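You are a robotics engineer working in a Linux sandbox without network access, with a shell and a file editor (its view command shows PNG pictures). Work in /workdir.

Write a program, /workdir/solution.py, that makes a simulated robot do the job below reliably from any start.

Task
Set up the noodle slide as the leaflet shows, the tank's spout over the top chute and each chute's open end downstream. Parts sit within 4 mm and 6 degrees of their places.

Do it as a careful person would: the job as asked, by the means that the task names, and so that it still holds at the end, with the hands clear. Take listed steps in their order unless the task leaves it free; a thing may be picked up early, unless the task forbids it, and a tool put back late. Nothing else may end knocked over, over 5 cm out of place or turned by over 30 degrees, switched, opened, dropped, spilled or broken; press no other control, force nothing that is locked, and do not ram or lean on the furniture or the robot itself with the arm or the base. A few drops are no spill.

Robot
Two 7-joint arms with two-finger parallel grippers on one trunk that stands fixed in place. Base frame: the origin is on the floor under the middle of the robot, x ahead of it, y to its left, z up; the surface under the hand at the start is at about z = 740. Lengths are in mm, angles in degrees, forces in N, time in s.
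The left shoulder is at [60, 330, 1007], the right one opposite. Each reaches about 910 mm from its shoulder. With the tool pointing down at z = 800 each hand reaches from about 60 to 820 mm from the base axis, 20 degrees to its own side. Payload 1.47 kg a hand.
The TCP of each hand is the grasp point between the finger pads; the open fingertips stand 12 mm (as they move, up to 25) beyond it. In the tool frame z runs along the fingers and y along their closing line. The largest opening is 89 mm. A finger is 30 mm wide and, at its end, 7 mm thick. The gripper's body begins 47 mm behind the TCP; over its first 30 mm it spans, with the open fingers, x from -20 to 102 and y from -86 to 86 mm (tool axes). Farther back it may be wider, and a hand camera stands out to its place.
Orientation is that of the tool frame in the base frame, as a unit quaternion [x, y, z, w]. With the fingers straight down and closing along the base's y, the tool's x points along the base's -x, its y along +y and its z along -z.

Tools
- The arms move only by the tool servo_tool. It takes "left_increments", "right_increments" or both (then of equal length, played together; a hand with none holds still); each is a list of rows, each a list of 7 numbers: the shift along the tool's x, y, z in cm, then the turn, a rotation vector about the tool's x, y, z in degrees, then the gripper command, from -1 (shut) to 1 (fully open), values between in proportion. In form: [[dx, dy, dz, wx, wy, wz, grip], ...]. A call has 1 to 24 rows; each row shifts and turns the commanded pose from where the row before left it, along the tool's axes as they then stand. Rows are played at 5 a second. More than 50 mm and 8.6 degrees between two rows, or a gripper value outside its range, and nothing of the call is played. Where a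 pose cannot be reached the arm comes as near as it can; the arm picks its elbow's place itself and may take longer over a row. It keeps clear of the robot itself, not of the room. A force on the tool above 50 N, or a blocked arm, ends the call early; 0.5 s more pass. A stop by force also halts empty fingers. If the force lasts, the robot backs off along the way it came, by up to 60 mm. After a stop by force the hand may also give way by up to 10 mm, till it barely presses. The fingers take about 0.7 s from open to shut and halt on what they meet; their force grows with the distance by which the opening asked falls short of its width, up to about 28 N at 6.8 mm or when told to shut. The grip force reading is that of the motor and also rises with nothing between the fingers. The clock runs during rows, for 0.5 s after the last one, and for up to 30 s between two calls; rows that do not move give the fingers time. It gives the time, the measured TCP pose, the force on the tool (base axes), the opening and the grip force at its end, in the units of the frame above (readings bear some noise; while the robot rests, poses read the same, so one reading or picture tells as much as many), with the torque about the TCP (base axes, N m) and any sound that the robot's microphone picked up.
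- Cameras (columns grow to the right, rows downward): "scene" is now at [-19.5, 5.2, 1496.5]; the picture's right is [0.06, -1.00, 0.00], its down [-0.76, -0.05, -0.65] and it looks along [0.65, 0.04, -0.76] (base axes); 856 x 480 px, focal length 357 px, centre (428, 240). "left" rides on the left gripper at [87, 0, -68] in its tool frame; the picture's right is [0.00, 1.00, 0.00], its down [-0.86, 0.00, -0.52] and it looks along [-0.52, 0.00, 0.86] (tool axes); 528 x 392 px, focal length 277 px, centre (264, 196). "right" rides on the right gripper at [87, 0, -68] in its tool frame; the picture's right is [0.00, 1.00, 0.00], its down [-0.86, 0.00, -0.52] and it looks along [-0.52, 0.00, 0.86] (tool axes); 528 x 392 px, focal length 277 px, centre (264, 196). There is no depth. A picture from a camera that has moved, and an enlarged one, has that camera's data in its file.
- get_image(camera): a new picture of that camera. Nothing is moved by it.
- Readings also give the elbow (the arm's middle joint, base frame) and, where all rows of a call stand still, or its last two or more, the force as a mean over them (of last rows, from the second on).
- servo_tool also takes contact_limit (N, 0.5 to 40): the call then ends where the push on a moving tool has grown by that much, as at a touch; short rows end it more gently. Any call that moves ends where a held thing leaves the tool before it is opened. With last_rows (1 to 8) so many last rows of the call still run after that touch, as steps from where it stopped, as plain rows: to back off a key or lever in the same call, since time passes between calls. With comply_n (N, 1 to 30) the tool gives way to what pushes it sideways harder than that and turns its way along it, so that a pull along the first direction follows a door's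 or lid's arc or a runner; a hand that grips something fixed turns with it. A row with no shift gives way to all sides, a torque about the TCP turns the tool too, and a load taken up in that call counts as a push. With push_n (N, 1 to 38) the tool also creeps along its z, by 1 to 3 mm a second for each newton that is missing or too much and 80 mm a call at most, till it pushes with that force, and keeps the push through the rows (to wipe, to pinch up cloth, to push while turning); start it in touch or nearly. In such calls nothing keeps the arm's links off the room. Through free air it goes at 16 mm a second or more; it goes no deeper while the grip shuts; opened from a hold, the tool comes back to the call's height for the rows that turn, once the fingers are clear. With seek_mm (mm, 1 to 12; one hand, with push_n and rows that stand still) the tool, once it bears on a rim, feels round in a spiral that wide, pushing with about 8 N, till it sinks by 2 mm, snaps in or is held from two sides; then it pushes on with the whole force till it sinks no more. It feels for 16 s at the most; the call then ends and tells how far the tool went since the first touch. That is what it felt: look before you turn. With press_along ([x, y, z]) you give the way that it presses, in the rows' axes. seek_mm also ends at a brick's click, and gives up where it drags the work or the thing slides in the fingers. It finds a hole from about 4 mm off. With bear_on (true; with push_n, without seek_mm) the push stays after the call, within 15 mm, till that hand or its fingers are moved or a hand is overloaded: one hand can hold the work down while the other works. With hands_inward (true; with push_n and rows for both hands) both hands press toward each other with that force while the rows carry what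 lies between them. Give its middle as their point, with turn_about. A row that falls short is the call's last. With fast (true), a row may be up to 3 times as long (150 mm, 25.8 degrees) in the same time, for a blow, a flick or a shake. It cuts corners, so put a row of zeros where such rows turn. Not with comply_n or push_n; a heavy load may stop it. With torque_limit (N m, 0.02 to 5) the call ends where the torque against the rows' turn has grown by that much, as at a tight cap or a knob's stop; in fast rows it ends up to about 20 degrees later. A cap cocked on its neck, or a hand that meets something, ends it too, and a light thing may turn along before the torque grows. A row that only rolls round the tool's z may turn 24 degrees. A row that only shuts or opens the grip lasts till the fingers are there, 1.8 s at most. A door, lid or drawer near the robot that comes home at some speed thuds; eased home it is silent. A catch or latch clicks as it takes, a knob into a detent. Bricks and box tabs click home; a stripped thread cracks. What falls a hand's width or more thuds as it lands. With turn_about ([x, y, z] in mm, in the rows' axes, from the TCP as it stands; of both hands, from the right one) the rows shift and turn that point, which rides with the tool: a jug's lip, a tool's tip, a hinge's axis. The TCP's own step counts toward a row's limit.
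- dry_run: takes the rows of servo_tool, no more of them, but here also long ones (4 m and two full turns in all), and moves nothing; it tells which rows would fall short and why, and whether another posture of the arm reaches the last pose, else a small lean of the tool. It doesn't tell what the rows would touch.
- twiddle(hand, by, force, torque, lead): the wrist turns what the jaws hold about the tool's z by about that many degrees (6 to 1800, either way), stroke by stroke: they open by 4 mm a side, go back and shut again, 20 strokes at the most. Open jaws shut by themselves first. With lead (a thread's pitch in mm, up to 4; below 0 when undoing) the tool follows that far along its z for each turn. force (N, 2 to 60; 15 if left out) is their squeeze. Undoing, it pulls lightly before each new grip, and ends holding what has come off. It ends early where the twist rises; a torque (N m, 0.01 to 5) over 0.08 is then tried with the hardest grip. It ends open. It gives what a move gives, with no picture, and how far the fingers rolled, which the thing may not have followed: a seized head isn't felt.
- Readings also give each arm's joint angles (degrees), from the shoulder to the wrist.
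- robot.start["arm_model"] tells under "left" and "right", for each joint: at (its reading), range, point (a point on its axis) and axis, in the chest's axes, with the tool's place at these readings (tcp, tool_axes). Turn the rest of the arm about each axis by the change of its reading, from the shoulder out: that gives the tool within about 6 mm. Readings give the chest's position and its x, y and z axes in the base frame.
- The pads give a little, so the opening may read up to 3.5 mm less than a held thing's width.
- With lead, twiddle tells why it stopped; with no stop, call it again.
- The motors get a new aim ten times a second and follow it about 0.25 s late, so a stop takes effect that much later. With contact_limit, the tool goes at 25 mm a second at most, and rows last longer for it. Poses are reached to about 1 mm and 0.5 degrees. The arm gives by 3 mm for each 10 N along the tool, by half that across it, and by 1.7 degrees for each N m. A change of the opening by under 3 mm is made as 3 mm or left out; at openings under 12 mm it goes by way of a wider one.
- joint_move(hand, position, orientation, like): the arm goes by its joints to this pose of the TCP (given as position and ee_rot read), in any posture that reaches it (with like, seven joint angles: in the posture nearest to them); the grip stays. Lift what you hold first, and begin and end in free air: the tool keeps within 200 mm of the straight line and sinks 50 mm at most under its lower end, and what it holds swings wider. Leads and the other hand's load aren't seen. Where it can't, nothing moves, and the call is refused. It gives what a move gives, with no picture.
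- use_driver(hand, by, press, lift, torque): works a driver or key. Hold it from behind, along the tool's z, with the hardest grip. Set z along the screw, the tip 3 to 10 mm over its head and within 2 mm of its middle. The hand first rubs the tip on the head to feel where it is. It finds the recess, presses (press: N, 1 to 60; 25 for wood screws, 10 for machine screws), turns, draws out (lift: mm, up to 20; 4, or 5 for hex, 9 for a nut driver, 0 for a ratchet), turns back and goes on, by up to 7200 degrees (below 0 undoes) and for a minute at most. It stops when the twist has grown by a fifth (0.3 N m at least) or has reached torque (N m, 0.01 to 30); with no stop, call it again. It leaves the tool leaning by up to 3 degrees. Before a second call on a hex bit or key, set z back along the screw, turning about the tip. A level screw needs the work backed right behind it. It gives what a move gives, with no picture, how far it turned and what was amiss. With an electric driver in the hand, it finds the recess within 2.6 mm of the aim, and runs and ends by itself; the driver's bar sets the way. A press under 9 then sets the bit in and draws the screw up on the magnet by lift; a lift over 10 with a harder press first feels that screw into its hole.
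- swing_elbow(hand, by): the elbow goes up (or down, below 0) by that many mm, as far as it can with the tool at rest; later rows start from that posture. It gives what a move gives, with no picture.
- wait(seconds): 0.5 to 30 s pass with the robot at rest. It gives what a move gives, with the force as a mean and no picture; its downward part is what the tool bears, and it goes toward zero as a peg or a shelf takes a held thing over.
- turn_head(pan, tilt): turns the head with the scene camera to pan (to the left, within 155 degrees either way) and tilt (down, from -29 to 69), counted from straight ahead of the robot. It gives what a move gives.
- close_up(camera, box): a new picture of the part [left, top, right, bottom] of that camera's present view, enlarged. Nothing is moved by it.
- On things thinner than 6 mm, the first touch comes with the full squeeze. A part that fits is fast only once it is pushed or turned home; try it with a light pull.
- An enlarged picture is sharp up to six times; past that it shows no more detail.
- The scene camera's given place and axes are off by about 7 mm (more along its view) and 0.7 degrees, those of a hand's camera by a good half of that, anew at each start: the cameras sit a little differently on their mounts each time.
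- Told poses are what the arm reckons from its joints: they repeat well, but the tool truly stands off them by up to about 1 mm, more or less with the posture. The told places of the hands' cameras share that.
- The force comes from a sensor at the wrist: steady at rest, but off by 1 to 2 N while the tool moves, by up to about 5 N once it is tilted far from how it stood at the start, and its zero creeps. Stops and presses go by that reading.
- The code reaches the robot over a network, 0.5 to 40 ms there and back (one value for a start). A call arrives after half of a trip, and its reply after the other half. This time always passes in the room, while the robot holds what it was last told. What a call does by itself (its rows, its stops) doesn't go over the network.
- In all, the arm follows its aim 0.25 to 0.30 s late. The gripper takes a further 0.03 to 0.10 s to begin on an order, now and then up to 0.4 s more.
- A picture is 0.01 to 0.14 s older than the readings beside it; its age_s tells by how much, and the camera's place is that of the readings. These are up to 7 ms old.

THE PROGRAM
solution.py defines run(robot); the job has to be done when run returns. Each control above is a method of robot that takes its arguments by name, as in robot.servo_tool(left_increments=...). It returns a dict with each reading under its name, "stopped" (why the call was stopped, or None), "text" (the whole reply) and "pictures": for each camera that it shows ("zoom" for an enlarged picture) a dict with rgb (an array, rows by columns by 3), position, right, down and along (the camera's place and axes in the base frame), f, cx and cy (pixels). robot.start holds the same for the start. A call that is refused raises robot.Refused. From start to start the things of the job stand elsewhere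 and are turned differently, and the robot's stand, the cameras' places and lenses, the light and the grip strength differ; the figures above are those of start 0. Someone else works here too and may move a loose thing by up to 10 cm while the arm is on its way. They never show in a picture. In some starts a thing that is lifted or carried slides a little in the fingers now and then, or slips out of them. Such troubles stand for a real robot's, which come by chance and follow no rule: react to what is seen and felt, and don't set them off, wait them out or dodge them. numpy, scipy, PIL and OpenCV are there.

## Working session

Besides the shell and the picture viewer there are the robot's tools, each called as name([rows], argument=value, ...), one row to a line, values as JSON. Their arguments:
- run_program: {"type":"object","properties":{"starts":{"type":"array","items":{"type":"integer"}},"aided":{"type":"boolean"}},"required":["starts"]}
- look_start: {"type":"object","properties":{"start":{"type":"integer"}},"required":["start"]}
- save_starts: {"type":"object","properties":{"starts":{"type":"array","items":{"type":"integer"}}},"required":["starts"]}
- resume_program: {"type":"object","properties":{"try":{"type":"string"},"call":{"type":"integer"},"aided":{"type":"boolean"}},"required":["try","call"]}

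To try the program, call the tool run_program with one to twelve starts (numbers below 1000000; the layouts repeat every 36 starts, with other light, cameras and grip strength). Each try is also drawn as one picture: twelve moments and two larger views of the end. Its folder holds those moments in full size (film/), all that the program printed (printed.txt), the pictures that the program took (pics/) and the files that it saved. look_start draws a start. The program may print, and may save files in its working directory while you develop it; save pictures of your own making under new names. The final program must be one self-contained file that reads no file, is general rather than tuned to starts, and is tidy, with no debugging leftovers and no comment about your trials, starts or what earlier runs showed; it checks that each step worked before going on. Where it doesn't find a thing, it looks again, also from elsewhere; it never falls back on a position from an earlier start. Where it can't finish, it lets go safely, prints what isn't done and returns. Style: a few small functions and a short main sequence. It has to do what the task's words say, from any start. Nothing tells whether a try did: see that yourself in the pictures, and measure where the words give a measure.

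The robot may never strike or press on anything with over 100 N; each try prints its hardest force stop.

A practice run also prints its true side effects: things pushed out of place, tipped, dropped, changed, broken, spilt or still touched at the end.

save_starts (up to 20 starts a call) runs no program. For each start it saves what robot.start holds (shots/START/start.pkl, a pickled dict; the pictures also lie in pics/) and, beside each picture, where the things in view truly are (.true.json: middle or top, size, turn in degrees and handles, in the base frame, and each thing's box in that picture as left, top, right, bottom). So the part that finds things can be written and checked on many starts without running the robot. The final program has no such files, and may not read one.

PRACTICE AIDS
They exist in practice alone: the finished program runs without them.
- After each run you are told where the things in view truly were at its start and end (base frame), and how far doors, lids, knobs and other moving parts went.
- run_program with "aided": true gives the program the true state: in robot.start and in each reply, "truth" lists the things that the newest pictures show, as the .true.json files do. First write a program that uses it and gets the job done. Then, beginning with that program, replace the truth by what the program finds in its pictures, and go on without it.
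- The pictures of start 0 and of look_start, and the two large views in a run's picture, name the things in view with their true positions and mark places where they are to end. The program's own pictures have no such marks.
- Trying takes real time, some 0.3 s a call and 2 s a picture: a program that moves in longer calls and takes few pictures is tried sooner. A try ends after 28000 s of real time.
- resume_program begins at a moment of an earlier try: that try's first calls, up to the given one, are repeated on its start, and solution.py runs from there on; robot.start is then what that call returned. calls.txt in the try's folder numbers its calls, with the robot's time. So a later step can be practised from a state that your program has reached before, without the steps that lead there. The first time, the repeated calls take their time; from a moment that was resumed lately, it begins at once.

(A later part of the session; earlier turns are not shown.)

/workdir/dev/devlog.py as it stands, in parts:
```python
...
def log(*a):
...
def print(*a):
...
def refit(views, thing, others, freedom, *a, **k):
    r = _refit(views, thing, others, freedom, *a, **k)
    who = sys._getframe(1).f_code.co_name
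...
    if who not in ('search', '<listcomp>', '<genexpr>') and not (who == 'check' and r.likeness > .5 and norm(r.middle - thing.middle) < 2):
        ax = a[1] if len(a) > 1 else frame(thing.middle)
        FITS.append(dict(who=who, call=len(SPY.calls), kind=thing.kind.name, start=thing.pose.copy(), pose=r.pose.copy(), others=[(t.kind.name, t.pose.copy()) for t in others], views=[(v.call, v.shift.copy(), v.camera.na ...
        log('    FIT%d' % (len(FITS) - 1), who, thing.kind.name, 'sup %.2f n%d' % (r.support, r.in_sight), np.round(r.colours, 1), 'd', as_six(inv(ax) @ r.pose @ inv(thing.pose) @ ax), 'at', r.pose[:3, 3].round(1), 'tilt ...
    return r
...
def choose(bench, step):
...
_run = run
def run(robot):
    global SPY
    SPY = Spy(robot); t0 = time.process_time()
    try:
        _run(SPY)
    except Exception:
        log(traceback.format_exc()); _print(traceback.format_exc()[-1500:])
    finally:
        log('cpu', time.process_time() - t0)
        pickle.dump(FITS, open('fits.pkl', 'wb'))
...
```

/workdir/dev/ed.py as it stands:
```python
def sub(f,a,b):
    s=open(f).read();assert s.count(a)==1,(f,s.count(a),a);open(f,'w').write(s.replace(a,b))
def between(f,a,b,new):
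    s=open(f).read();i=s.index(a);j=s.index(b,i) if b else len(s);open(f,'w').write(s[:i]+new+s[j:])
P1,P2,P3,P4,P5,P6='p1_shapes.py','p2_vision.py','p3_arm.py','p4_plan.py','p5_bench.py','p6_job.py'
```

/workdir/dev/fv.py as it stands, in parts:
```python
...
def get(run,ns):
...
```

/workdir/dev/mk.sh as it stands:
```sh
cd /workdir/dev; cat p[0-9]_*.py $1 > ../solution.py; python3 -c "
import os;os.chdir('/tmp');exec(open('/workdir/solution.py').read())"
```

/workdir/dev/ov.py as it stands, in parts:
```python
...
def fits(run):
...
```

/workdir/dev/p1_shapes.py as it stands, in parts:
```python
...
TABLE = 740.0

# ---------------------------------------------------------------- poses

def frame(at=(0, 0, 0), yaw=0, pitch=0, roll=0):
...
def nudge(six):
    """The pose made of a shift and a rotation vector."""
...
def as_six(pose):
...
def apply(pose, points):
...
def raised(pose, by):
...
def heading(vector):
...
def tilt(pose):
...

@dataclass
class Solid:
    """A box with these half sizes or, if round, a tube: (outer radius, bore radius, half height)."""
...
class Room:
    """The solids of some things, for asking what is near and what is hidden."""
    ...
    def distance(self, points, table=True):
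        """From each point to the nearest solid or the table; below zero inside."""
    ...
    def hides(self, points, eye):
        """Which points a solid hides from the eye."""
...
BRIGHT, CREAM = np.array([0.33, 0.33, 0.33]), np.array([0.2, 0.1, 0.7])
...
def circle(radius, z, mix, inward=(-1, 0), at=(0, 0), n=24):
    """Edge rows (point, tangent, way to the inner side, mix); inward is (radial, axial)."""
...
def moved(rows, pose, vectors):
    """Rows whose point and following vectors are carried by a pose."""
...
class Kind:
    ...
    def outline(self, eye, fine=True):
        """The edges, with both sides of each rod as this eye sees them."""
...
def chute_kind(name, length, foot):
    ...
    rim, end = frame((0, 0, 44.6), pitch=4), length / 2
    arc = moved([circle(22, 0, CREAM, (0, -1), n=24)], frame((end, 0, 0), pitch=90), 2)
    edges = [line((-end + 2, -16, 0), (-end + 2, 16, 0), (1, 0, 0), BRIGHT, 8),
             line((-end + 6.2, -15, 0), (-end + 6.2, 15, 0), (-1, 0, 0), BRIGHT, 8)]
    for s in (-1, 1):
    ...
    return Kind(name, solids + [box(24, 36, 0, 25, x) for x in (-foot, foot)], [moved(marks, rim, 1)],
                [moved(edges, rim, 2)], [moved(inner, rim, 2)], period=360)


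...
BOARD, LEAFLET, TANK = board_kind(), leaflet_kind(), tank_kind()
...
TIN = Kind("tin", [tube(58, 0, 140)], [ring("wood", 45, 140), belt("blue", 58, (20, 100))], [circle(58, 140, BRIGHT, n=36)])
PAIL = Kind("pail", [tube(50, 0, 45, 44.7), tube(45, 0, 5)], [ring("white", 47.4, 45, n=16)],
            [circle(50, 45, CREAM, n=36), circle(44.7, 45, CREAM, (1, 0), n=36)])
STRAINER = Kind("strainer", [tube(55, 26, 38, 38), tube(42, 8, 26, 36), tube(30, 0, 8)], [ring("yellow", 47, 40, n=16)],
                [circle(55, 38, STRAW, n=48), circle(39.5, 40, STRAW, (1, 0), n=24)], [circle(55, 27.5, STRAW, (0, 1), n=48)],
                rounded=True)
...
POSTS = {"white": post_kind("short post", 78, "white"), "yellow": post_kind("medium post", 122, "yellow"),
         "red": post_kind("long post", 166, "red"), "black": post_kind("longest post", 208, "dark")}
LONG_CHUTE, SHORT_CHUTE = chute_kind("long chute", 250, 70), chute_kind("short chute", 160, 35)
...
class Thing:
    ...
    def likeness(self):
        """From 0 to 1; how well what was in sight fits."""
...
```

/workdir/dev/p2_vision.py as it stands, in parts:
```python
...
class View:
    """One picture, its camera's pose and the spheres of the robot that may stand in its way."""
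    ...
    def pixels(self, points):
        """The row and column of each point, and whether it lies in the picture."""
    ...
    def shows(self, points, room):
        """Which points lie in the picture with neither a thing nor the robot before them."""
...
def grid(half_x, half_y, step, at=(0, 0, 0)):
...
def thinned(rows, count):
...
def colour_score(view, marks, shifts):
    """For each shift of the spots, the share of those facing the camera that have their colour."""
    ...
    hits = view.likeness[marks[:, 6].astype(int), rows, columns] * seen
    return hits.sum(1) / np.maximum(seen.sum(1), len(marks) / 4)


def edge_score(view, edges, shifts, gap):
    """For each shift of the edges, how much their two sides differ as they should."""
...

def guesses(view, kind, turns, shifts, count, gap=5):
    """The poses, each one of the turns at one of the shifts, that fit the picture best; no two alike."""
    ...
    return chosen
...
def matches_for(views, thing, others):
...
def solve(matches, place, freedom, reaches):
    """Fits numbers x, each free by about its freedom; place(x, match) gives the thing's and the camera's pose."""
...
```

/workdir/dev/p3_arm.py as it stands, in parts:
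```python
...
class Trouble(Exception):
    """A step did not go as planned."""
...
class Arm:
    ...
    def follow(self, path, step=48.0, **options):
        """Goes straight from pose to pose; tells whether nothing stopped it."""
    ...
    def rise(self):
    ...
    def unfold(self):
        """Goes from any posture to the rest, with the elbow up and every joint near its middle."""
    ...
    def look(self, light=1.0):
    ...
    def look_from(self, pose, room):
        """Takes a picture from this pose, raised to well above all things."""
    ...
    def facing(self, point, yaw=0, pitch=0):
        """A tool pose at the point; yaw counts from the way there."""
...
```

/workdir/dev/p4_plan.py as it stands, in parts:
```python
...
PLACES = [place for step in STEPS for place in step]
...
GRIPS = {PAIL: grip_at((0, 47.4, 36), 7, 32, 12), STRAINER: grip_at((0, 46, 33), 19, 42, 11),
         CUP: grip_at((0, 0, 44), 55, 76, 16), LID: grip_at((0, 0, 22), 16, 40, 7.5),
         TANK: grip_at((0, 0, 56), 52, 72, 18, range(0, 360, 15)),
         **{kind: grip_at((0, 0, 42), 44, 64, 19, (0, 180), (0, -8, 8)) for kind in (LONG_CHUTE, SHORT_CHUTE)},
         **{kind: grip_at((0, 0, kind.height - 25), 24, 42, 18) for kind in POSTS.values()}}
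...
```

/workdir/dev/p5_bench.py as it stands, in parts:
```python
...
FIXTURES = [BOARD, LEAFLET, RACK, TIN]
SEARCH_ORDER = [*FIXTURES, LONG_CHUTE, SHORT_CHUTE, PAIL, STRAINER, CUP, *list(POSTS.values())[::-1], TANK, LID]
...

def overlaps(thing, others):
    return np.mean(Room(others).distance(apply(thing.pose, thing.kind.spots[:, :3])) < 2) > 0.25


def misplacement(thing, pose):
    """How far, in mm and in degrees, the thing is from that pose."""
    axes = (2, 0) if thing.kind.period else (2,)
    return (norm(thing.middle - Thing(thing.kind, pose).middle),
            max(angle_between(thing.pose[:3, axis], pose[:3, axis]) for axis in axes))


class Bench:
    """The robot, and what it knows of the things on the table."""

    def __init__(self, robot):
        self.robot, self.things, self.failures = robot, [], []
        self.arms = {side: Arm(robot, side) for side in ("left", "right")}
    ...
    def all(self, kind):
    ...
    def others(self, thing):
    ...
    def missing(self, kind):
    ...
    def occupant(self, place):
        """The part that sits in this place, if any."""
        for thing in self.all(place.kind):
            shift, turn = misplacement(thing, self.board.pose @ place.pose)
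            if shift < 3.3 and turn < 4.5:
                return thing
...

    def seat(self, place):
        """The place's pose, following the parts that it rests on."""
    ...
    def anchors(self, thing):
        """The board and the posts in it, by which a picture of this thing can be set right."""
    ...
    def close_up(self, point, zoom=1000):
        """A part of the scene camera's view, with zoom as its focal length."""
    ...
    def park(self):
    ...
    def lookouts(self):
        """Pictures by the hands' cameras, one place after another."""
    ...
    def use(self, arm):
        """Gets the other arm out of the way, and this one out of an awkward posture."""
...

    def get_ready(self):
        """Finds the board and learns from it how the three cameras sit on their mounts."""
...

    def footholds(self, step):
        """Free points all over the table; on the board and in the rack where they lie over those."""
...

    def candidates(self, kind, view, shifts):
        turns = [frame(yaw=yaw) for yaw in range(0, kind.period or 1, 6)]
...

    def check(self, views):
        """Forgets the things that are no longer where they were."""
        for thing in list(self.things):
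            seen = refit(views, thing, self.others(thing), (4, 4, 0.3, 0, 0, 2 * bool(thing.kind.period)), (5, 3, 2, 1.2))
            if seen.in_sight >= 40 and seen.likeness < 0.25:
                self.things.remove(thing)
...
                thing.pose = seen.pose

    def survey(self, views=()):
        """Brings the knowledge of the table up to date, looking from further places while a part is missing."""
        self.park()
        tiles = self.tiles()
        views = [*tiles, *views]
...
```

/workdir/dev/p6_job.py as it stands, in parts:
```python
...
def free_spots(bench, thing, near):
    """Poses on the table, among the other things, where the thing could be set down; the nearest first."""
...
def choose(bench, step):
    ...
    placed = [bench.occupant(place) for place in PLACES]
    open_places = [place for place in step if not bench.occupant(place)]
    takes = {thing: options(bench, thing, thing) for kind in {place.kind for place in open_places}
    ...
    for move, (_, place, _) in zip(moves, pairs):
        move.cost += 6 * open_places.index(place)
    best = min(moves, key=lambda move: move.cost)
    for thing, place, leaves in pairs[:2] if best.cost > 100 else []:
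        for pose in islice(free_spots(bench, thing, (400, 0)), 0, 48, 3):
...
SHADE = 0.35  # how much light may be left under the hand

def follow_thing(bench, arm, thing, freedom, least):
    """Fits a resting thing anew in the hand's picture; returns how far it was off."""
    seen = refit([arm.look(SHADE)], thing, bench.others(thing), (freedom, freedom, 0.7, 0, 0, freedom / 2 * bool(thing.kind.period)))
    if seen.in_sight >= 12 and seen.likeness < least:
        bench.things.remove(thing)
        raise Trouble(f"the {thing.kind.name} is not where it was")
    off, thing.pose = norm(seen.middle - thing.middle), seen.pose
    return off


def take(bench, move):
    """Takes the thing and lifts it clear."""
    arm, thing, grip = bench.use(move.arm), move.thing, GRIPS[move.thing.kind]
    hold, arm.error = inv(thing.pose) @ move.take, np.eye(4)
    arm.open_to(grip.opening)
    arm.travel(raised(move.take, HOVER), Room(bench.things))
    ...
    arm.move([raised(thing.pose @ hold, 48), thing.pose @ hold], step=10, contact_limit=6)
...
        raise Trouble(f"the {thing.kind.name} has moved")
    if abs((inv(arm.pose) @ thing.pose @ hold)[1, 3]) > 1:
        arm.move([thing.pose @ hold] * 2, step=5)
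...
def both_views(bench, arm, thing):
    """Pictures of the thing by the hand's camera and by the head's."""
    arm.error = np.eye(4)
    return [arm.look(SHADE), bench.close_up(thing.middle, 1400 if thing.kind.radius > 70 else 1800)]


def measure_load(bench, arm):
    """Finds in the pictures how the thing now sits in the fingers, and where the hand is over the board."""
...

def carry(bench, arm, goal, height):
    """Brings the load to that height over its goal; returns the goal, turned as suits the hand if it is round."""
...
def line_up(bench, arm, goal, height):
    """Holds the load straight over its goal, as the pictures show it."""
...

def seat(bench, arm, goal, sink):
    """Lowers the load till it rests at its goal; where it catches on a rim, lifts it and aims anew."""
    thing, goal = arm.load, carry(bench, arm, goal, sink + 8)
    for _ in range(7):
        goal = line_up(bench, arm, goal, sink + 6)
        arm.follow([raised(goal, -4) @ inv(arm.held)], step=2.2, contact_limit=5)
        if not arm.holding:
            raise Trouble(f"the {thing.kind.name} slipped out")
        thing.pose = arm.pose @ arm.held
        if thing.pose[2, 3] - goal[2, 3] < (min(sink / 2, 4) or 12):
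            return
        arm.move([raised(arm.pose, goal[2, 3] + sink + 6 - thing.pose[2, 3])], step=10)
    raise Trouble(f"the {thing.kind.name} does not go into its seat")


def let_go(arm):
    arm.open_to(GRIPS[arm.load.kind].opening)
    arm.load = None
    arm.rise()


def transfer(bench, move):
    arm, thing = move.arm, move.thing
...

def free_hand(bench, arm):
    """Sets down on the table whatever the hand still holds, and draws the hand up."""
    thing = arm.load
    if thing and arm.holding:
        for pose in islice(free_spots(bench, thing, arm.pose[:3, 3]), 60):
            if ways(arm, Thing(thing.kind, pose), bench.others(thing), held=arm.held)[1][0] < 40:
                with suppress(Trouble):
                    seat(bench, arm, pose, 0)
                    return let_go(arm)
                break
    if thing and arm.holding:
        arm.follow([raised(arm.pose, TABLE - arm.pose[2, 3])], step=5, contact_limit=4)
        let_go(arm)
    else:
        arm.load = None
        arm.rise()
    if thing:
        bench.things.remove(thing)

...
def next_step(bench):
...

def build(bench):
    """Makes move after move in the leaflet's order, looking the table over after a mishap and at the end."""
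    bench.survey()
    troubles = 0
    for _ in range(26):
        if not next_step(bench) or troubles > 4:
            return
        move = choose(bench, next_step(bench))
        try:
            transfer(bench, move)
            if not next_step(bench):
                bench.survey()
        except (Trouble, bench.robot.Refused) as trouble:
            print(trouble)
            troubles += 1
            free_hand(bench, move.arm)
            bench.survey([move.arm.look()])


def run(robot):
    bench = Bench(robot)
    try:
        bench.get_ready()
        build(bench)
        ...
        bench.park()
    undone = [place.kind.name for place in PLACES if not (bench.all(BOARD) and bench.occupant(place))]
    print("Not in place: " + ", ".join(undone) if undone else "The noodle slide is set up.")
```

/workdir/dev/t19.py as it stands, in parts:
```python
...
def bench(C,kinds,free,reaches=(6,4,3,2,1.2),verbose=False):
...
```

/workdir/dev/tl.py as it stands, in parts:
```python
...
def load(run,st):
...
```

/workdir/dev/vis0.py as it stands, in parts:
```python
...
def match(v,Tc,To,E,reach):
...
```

```bash
cd /workdir/dev && python3 - <<'E'
from ed import *
sub(P1,'''    arc = moved([circle(22, 0, CREAM, (0, -1), n=24)], frame((end, 0, 0), pitch=90), 2)
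''','''    arc = moved([circle(22, 0, CREAM, n=24)], frame((end, 0, 0), pitch=90), 2)
''')
sub(P1,"[moved(inner, rim, 2)], period=360)","[moved([*inner, arc[arc[:, 2] < -6]], rim, 2)], period=360)")
# guesses
between(P2,'def guesses(','@dataclass\nclass Match','''def guesses(view, kind, turns, shifts, count, known=(), gap=5):
    """The poses, each one of the turns at one of the shifts, that fit the picture best; no two alike."""
    span = 1 + int(min(2 * kind.radius, 60) * view.focal / (view.pose[2, 3] - TABLE))
    coloured = cv2.dilate(view.likeness[np.bincount(kind.spots[:, 6].astype(int)).argmax()], np.ones((span, span)))
    rows, columns, inside = view.pixels(shifts + np.float32(Thing(kind, turns[0]).middle))
    shifts, found = shifts[inside & (coloured[rows, columns] > 0.5)], [np.zeros((0, 5))]
    for number, turn in enumerate(turns if len(shifts) else []):
        eye = apply(inv(turn), view.pose[:3, 3] - shifts.mean(0))
        marks, edges = moved([kind.spots], turn, 1), kind.outline(eye, fine=False)
        edges = moved([edges[~kind.room.hides(edges[:, :3], eye)]], turn, 2)
        colours = colour_score(view, thinned(marks, 12 if len(shifts) * len(turns) > 50000 else 40), shifts)
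        near = shifts[colours > 0.45]
        scores = colours[colours > 0.45] / 2 + edge_score(view, thinned(edges, 24 if gap > 4 else 70), near, gap)
        found.append(np.c_[scores, near, np.full(len(near), number)][scores > 0.55])
    found, ways, room, chosen = np.vstack(found), np.array([turn[:3, :3] for turn in turns]), Room(known), []
    while len(found) and len(chosen) < count:
        best = found[found[:, 0].argmax()]
        pose = frame(best[1:4]) @ turns[int(best[4])]
        if view.shows(apply(pose, kind.edges[:, :3]), room).mean() > 0.4:
            chosen.append(pose)
        turned = abs(ways - pose[:3, :3]).max((1, 2))[found[:, 4].astype(int)] > 0.7
        found = found[turned | (norm(found[:, 1:4] - best[1:4], axis=1) > max(20, kind.radius / 3))]
    return chosen


''')
sub(P2,"np.maximum(seen.sum(1), len(marks) / 4)","np.maximum(seen.sum(1), max(len(marks) / 10, 3))")
between(P5,'def overlaps(','def misplacement(','''def overlaps(thing, others):
    return np.mean(Room(others).distance(apply(thing.pose, thing.kind.spots[:, :3]), table=False) < 2) > 0.4


def tumbles(kind):
    """The turns about its middle in which a dropped part may lie or lean."""
    if kind in (LONG_CHUTE, SHORT_CHUTE):
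        angles = product(range(0, 360, 5), (0, -10, 10), (0, -20, 20), [0])
    elif kind in POSTS.values():
        angles = product(range(0, 360, 6), (90, 80, 100, 68, 112), [0], [0])
    else:
        angles = product(range(0, 360, 15), (15, 30, 88), [0], range(0, kind.period or 1, 45))
    return [frame((0, 0, 0), yaw, pitch, roll) @ frame((0, 0, -kind.height / 2), spin) for yaw, pitch, roll, spin in angles]


''')
between(P5,'    def get_ready(self)','    def footholds(','''    def find_board(self):
        """The board as the head's camera shows it."""
        loose, turns = (20, 20, 10, 1, 1, 5), [frame(yaw=yaw) for yaw in range(0, 360, 4)]
        for view in chain([self.overview], self.lookouts()):
            for pose in guesses(view, BOARD, turns, grid(300, 500, 8, (600, 60, TABLE)), 4):
                seen = refit([view], Thing(BOARD, pose), [], loose)
                seen = refit([self.close_up(seen.middle, 1300)], seen, [], loose)
                if seen.support > 0.65:
                    return seen
        raise Trouble("the board is not to be found")

    def calibrate_hands(self):
        """Learns how the hands' cameras sit on their mounts by turning each over the board."""
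        board = self.board
        views = [self.use(arm).look_from(arm.facing(board.middle + (-20, 30 * arm.sign, 0), yaw * arm.sign), Room(self.things))
                 for arm in self.arms.values() for yaw in (110, 0, -110)]

        def place(x, match):
            own = x[6:15] if match.view.camera.name == "left" else x[15:24]
            return board.pose @ nudge(x[:6]), frame(own[6:]) @ match.view.told @ nudge(own[:6])

        freedom = (15, 15, 0, 0, 0, 2, *(4, 4, 4, 0.4, 0.4, 0.4, 0.7, 0.7, 0.7) * 2)
        x = solve(matches_for(views, board, []), place, freedom, (25, 16, 10, 6, 3, 2, 1.2))
        board.pose = board.pose @ nudge(x[:6])
        self.arms["left"].camera.error, self.arms["right"].camera.error = nudge(x[6:12]), nudge(x[15:21])

    def get_ready(self):
        """Clears the view, finds the board and sets the three cameras right by it."""
        for arm in self.arms.values():
            arm.unfold()
        self.robot.turn_head(pan=0, tilt=50)
        self.overview = View(self.robot.get_image(camera="scene")["pictures"]["scene"], self.camera)
        seen = self.find_board()
        self.things = [Thing(BOARD, frame((*seen.pose[:2, 3], TABLE), heading(seen.pose[:3, 0])))]
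        self.search(LEAFLET, [self.overview], [self.overview])
        self.calibrate_hands()
        self.camera.error = inv(self.overview.told) @ self.board.pose @ inv(seen.pose) @ self.overview.told
        self.things = [self.board]

''')
between(P5,'    def candidates(',None,'''    def standing(self, kind, view):
        """Guesses for a thing that stands upright."""
        turns = [frame(yaw=yaw) for yaw in range(0, kind.period or 1, 6)]
        step, gap = (4, 3) if kind.radius < 50 else (6, 5)
        for pose in guesses(view, kind, turns, self.footholds(step), 8 if kind.period else 5, self.things, gap):
            if kind in (LONG_CHUTE, SHORT_CHUTE):
                fine = [frame(yaw=heading(pose[:3, 0]) + yaw + flip) for yaw in range(-6, 7, 2) for flip in (0, 180)]
                yield from guesses(view, kind, fine, np.float32(apply(pose, grid(45, 7.5, 2.5))), 2, gap=2.5)
            else:
                yield pose

    def fallen(self, kind, view):
        """Guesses for a part that lies or leans, on the table or on something."""
        turns = tumbles(kind)
        depths = np.array([-apply(turn, kind.skin)[:, 2].min() for turn in turns])
        for level in depths.min() + np.array([0, 12, 24, 40, 60]):
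            possible = [turn for turn, depth in zip(turns, depths) if depth < level + 6]
            yield from guesses(view, kind, possible, grid(420, 760, 5, (650, 60, TABLE + level)), 2, self.things, 3)

    def search(self, kind, views, fresh, fallen=False):
        """Looks for missing things of this kind in the fresh pictures, and judges them by all."""
        freedom = (8, 8, 6, 6, 6, 6) if fallen else (8, 8, 0.3, 0, 0, 5 * bool(kind.period))
        while self.missing(kind):
            poses = [pose for view in fresh for pose in (self.fallen if fallen else self.standing)(kind, view)]
            poses += [board.pose @ place.pose for board in self.all(BOARD) for place in PLACES if place.kind is kind]
            found = [refit(views, Thing(kind, pose), self.things, freedom, (12, 8, 4, 2, 1.2)[not fallen:])
                     for pose in poses if not overlaps(Thing(kind, pose), self.things)]
            best = max((thing for thing in found if not overlaps(thing, self.things)), key=lambda t: t.certainty, default=None)
            if best is None or best.certainty < (0.3 if kind in FIXTURES else 0.45):
                return
            self.things.append(best)

    def check(self, views):
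        """Forgets the things that are no longer where they were; one that bears another is judged by that."""
        for place in [None, *PLACES[::-1]]:
            pass

    def survey(self, views=()):
        """Brings the knowledge of the table up to date, looking from further places while a part is missing."""
        self.park()
        tiles = self.tiles()
        views = [*tiles, *views]
        self.check(tiles)
        for fresh in chain([views[:]], ([view] for view in self.lookouts())):
            views += [view for view in fresh if view not in views]
            for kind in filter(self.missing, SEARCH_ORDER):
                self.search(kind, views, fresh)
            if not any(self.missing(kind) for kind in SEARCH_ORDER if kind is not TIN):
                break
        for view, kind in product(views, GRIPS):
            self.search(kind, views, [view], fallen=True)
        if not self.all(BOARD):
            raise Trouble("the board is not to be found")
        self.ground += [thing.pose[:2, 3] for thing in self.things]
''')
between(P5,'    def check(self, views)','    def survey(','''    def check(self, views):
        """Forgets the things that are no longer where they were; one that bears another is judged by that."""
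        places = {self.occupant(place): place for place in PLACES}
        for thing in sorted(self.things, key=lambda thing: -thing.pose[2, 3]):
            if any(places.get(thing) in place.on for part, place in places.items() if part in self.things):
                continue
            seen = refit(views, thing, self.others(thing), resting(thing, 4), (5, 3, 2, 1.2))
            if seen.in_sight >= 40 and seen.likeness < 0.25:
                self.things.remove(thing)
            elif seen.certainty > 0.5 and norm(seen.middle - thing.middle) > 3.5:
                thing.pose = seen.pose

''')
sub(P5,'def tumbles(kind):','''def resting(thing, shift):
    """The freedom of a thing that rests and may be off sideways by about that much."""
    if tilt(thing.pose) > 4:
        return shift, shift, 2, 2, 2, shift / 2
    return shift, shift, 0.5, 0, 0, shift / 2 * bool(thing.kind.period)


def tumbles(kind):''')
sub(P5,'''        for thing in self.all(place.kind):
            shift, turn = misplacement(thing, self.board.pose @ place.pose)
            if shift < 3.3 and turn < 4.5:''','''        for thing, board in product(self.all(place.kind), self.all(BOARD)):
            shift, turn = misplacement(thing, board.pose @ place.pose)
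            if shift < 3.3 and turn < 4:''')
# p6
sub(P6,"        move.cost += 6 * open_places.index(place)\n    best = min(moves, key=lambda move: move.cost)\n    for thing, place, leaves in pairs[:2] if best.cost > 100 else []:",
"        move.cost += 6 * open_places.index(place)\n    best = min(moves, key=lambda move: move.cost)\n    for thing, place, leaves in pairs[:2] if best.cost > 100 else []:")
between(P6,'def follow_thing(','def take(','''def follow_thing(bench, arm, thing, freedom, least):
    """Fits a resting thing anew in the hand's picture, where it must show with the least likeness."""
    seen = refit([arm.look(SHADE)], thing, bench.others(thing), resting(thing, freedom))
    doubts = sum(norm(thing.middle - failed[:3, 3]) < 130 for failed in bench.failures)
    if seen.in_sight >= 12 and seen.likeness < least / (1 + doubts):
        bench.things.remove(thing)
        raise Trouble(f"the {thing.kind.name} is not where it was")
    if norm(seen.middle - thing.middle) > 3 * freedom:
        bench.things.remove(thing)
        raise Trouble(f"the {thing.kind.name} has moved")
    if seen.likeness > 0.3:
        thing.pose = seen.pose


''')
sub(P6,'''    if follow_thing(bench, arm, thing, 2, 0.15) > 6:
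        raise Trouble(f"the {thing.kind.name} has moved")
''','''    follow_thing(bench, arm, thing, 2, 0.15)
''')
between(P6,'def measure_load(','def carry(','''def fit_load(views, thing, hand, others, anchors):
    """The held thing fitted to the pictures; it may have slid down, or swung between the pads."""
    by_rim = thing.kind in (PAIL, STRAINER)

    def fit(slide, swing, freedom):
        start = Thing(thing.kind, raised(hand, -slide) @ frame(pitch=swing) @ inv(hand) @ thing.pose)
        return refit(views, start, others, freedom, (6, 4, 3, 2, 1.2), hand, anchors)

    tight = (1.5, 1.5, 2, 4, 2, 1.5) if by_rim else (2, 0.7, 2, 0.4, 1, 0.6)
    seen, slid = fit(0, 0, tight), fit(6, 0, tight)
    seen = slid if slid.likeness > seen.likeness + 0.04 else seen
    for slide, swing in product((3, 13, 24), (0, 7, -7, 15, -15, 25, -25, 38, -38)):
        if seen.likeness > 0.5:
            break
        other = fit(slide, swing, (3, 2, 3, 5, 4, 2) if by_rim else (3, 0.8, 3, 1, 4, 1))
        seen = other if other.likeness > max(seen.likeness + 0.1, 0.4) else seen
    return seen


def measure_load(bench, arm):
    """Finds how the thing now sits in the fingers, and where the hand is over the board."""
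    thing = arm.load
    views = both_views(bench, arm, thing)
    thing.pose = arm.pose @ arm.held
    if not arm.holding:
        raise Trouble(f"the {thing.kind.name} slipped out")
    seen = fit_load(views, thing, arm.pose, bench.others(thing), bench.anchors(thing))
    if seen.likeness < 0.12:
        raise Trouble(f"the {thing.kind.name} is not seen in the hand")
    arm.error = seen.shift
    thing.pose, arm.held = seen.pose, inv(arm.pose) @ seen.pose


''')
sub(P6,'''    arm.error = np.eye(4)
    return [arm.look(SHADE), bench.close_up(thing.middle, 1400 if thing.kind.radius > 70 else 1800)]''','''    middle, arm.error = thing.middle, np.eye(4)
    return [arm.look(SHADE), bench.close_up(middle, 1400 if thing.kind.radius > 70 else 1800)]''')
sub(P6,'''    thing = arm.load
    views = both_views(bench, arm, thing)
    thing.pose = arm.pose @ arm.held
''','''    thing, arm.error = arm.load, np.eye(4)
    thing.pose = arm.pose @ arm.held
    views = both_views(bench, arm, thing)
''')
sub(P6,"    middle, arm.error = thing.middle, np.eye(4)\n    return [arm.look(SHADE), bench.close_up(middle,","    return [arm.look(SHADE), bench.close_up(thing.middle,")
between(P6,'def seat(','def let_go(','''def seat(bench, arm, goal, sink):
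    """Lowers the load till it rests at its goal; where it catches on a rim, lifts it and aims a little aside."""
    thing, goal = arm.load, carry(bench, arm, goal, sink + 12)
    for attempt in range(8):
        goal = line_up(bench, arm, goal, sink + 6)
        aim = frame(apply(frame(yaw=137 * attempt), (0.45 * max(attempt - 1, 0), 0, 0))) @ goal @ inv(arm.held)
        arm.follow([raised(aim, sink + 4), raised(aim, -4)], step=2.2, contact_limit=5)
        if not arm.holding:
            raise Trouble(f"the {thing.kind.name} slipped out")
        thing.pose = arm.pose @ arm.held
        if thing.pose[2, 3] - goal[2, 3] < (sink / 2 or 12):
            return
        arm.move([raised(arm.pose, goal[2, 3] + sink + 6 - thing.pose[2, 3])], step=10)
    raise Trouble(f"the {thing.kind.name} does not go into its seat")


''')
sub(P6,"    arm.load = None\n    arm.rise()\n\n\ndef transfer","    arm.load, arm.error = None, np.eye(4)\n    arm.rise()\n\n\ndef transfer")
sub(P6,"    hold, arm.error = inv(thing.pose) @ move.take, np.eye(4)\n","    hold = inv(thing.pose) @ move.take\n")
between(P6,'def free_hand(','# ----------------------------------------------------------------','''def free_hand(bench, arm):
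    """Sets down on the table whatever the hand still holds, and draws the hand up."""
    thing = arm.load
    if thing and arm.holding:
        spots = islice(free_spots(bench, thing, arm.pose[:3, 3]), 60)
        spots = (pose for pose in spots if ways(arm, Thing(thing.kind, pose), bench.others(thing), held=arm.held)[1][0] < 60)
        with suppress(Trouble, StopIteration):
            seat(bench, arm, next(spots), 0)
            return let_go(arm)
    if thing and arm.holding:
        arm.follow([raised(arm.pose, TABLE - arm.pose[2, 3])], step=5, contact_limit=4)
    if thing:
        bench.things.remove(thing)
        return let_go(arm)
    return arm.rise()


''')
between(P6,'def build(','def run(','''def build(bench):
    """Makes move after move in the leaflet's order, looking the table over after a mishap and at the end."""
    bench.survey()
    fruitless = 0
    while next_step(bench) and fruitless < 8:
        move, placed = None, len(list(filter(bench.occupant, PLACES)))
        try:
            move = choose(bench, next_step(bench))
            transfer(bench, move)
            if not next_step(bench):
                bench.survey()
        except (Trouble, bench.robot.Refused) as trouble:
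            print(trouble)
            if move:
                bench.failures.append(move.take)
                free_hand(bench, move.arm)
            else:
                fruitless += 3
            bench.survey([move.arm.look()] if move else [])
        fruitless = 0 if len(list(filter(bench.occupant, PLACES))) > placed else fruitless + 1


''')
sub(P6,"if not (bench.all(BOARD) and bench.occupant(place))]","if not bench.occupant(place)]")
sub('devlog.py',"    if who == 'measure_load' and FITS and FITS[-1]['call'] == len(SPY.calls) and r.likeness < FITS[-1]['likeness'] + .06: return r\n","    if who == 'fit': who = 'measure_load'\n    if who == 'measure_load' and FITS and FITS[-1]['call'] == len(SPY.calls) and r.likeness < FITS[-1]['likeness'] + .04: return r\n")
E
sh mk.sh devlog.py; (python3 t6.py 0 1 6 9 2>&1 | cut -c1-400) & 
python3 - <<'E'
from fv import *
for run in ('012_start3','012_start8','012_start13','012_start10'):
    F=pickle.load(open(f'/workdir/runs/{run}/fits.pkl','rb'));ns=[i for i,f in enumerate(F) if f['who']=='measure_load' and f['kind']==('lid' if run[-2:]=='10' else 'short chute')][:5]
    L=pickle.load(open(f'/workdir/runs/{run}/log.pkl','rb'));held=None;last=0
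    for f,vs,t0,t1,oth in get(run,ns):
        if f['call']==last:continue
        last=f['call'];hand=f['args'][1][1];held=inv(hand)@t0.pose if held is None else held
        t=Thing(t0.kind,hand@held);r=fit_load(vs,t,hand,oth,[o for o in oth if o.kind is BOARD]);held=inv(r.shift@hand)@r.pose
        tr=[x for x in vs[1].truth if NAMES.get(x['name']) is t.kind]
        print(run,f['call'],'sup %.2f'%r.support,as_six(held)[:3],'tilt %.1f'%tilt(r.pose),r.pose[:3,3],[(x['centre'][:2],x['foot_top_z'][0],x['tilt']) for x in tr])
E
wait
```

```text
012_start3 460 sup 0.64 [21.36  0.33 41.27] tilt 0.3 [410.51 639.97 771.38] [([411.0, 639.0], 772.0, 0)]
012_start3 467 sup 0.68 [20.92  0.54 41.59] tilt 0.6 [546.63  -9.69 884.37] [([548.0, -11.0], 885.0, 0)]
012_start3 471 sup 0.63 [20.79  0.56 41.8 ] tilt 0.7 [549.47 -11.26 884.2 ] [([551.0, -12.0], 884.0, 1)]
012_start3 476 sup 0.64 [20.78  0.46 41.58] tilt 0.8 [549.76 -11.17 883.76] [([551.0, -12.0], 884.0, 1)]
012_start8 442 sup 0.75 [-0.43 -0.79 47.18] tilt 0.7 [413.79 548.43 771.79] [([413.0, 549.0], 771.0, 1)]
012_start8 449 sup 0.66 [ 1.74 -1.01 46.8 ] tilt 0.3 [ 478.23 -103.84  886.4 ] [([478.0, -105.0], 885.0, 4)]
012_start8 456 sup 0.69 [ 0.15 -1.14 47.14] tilt 0.3 [ 483.45 -106.11  883.6 ] [([482.0, -107.0], 883.0, 4)]
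012_start8 465 sup 0.68 [ 1.42 -0.96 47.1 ] tilt 0.3 [ 482.68 -105.92  884.69] [([482.0, -107.0], 883.0, 4)]
012_start8 471 sup 0.73 [ 1.41 -1.19 47.07] tilt 0.3 [ 482.64 -105.24  884.47] [([483.0, -107.0], 883.0, 3)]
012_start13 484 sup 0.75 [-0.68  0.19 47.96] tilt 0.2 [383.03 533.33 771.09] [([385.0, 533.0], 771.0, 0)]
012_start13 491 sup 0.66 [-0.45  0.09 47.83] tilt 0.4 [540.36 -92.32 886.67] [([542.0, -93.0], 886.0, 0)]
012_start13 498 sup 0.69 [-0.27  0.25 48.16] tilt 0.5 [540.22 -94.55 883.39] [([542.0, -95.0], 883.0, 0)]
012_start13 503 sup 0.64 [-0.49 -0.15 48.05] tilt 0.2 [544.51 -93.57 884.05] [([546.0, -94.0], 884.0, 0)]
012_start13 512 sup 0.67 [-0.05 -0.   48.32] tilt 0.3 [543.38 -94.44 884.15] [([545.0, -95.0], 884.0, 1)]
012_start10 585 sup 0.69 [-0.44  0.31 38.23] tilt 0.4 [ 442.29 -209.28  771.01] []
012_start10 591 sup 0.73 [ 0.29  0.08 37.84] tilt 0.7 [ 509.39  381.98 1034.88] []
012_start10 598 sup 0.69 [ 0.18  0.02 38.02] tilt 0.7 [ 508.75  382.04 1032.99] []
012_start10 607 sup 0.72 [ 0.35  0.53 37.73] tilt 0.8 [ 508.92  383.16 1032.32] []
012_start10 616 sup 0.72 [ 0.59  0.43 37.83] tilt 0.2 [ 509.07  383.01 1031.9 ] []
   missing ['tank']
   missing ['tank']
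0 32.6s  lt 1.00 e0/0 rk 0.86 e0/0 tn 0.88 e0/0 lgce 0.99 e1/0 lgce 0.93 e2/0 stce 0.98 e1/0 pl 0.99 e2/0 sr 0.74 e2/0 cp 0.93 e2/0 cp 0.92 e2/0 ltpt 0.81 e1/0 lgpt 0.93 e1/0 lgpt 0.92 e1/0 mmpt 0.85 e1/0 mmpt 0.83 e1/0 stpt 0.79 e1/0 stpt 0.77 e2/0 ld 0.82 e0/0 tk 0.93 e3/1
   missing ['short post']
1 34.3s  lt 0.96 e0/0 rk 0.88 e0/0 tn 0.89 e0/0 lgce 0.96 e2/0 lgce 0.94 e3/0 stce 0.97 e4/0 pl 1.00 e2/0 sr 0.76 e4/0 cp 0.94 e4/0 cp 0.92 e2/0 ltpt 0.88 e3/0 lgpt 0.93 e2/0 lgpt 0.93 e2/0 mmpt 0.88 e4/0 mmpt 0.84 e4/0 stpt 0.73 e2/0 tk 0.97 e2/1 ld 0.84 e0/0 stpt 0.71 e0/0
   missing ['short post']
6 38.1s  lt 0.99 e0/0 rk 0.89 e0/0 tn 0.81 e0/0 lgce 0.94 e1/0 lgce 0.94 e1/0 stce 0.95 e2/0 pl 1.00 e1/0 sr 0.75 e1/0 cp 0.89 e1/0 cp 0.89 e1/0 ltpt 0.87 e1/0 lgpt 0.93 e1/0 lgpt 0.84 e1/0 mmpt 0.83 e0/0 mmpt 0.80 e0/0 stpt 0.73 e1/0 tk 0.97 e1/0 ld 0.84 e0/0 stpt 0.57 e1/0
9 31.1s  lt 0.98 e0/0 rk 0.73 e0/0 tn 0.89 e0/0 lgce 0.97 e0/0 lgce 0.96 e1/1 stce 0.93 e2/0 pl 1.00 e2/0 sr 0.76 e2/0 cp 0.92 e2/0 cp 0.81 e2/0 ltpt 0.85 e1/0 lgpt 0.95 e2/0 lgpt 0.89 e1/0 mmpt 0.89 e0/0 mmpt 0.87 e0/0 stpt 0.77 e1/0 stpt 0.76 e1/0 tk 0.96 e3/0 ld 0.86 e0/0
```

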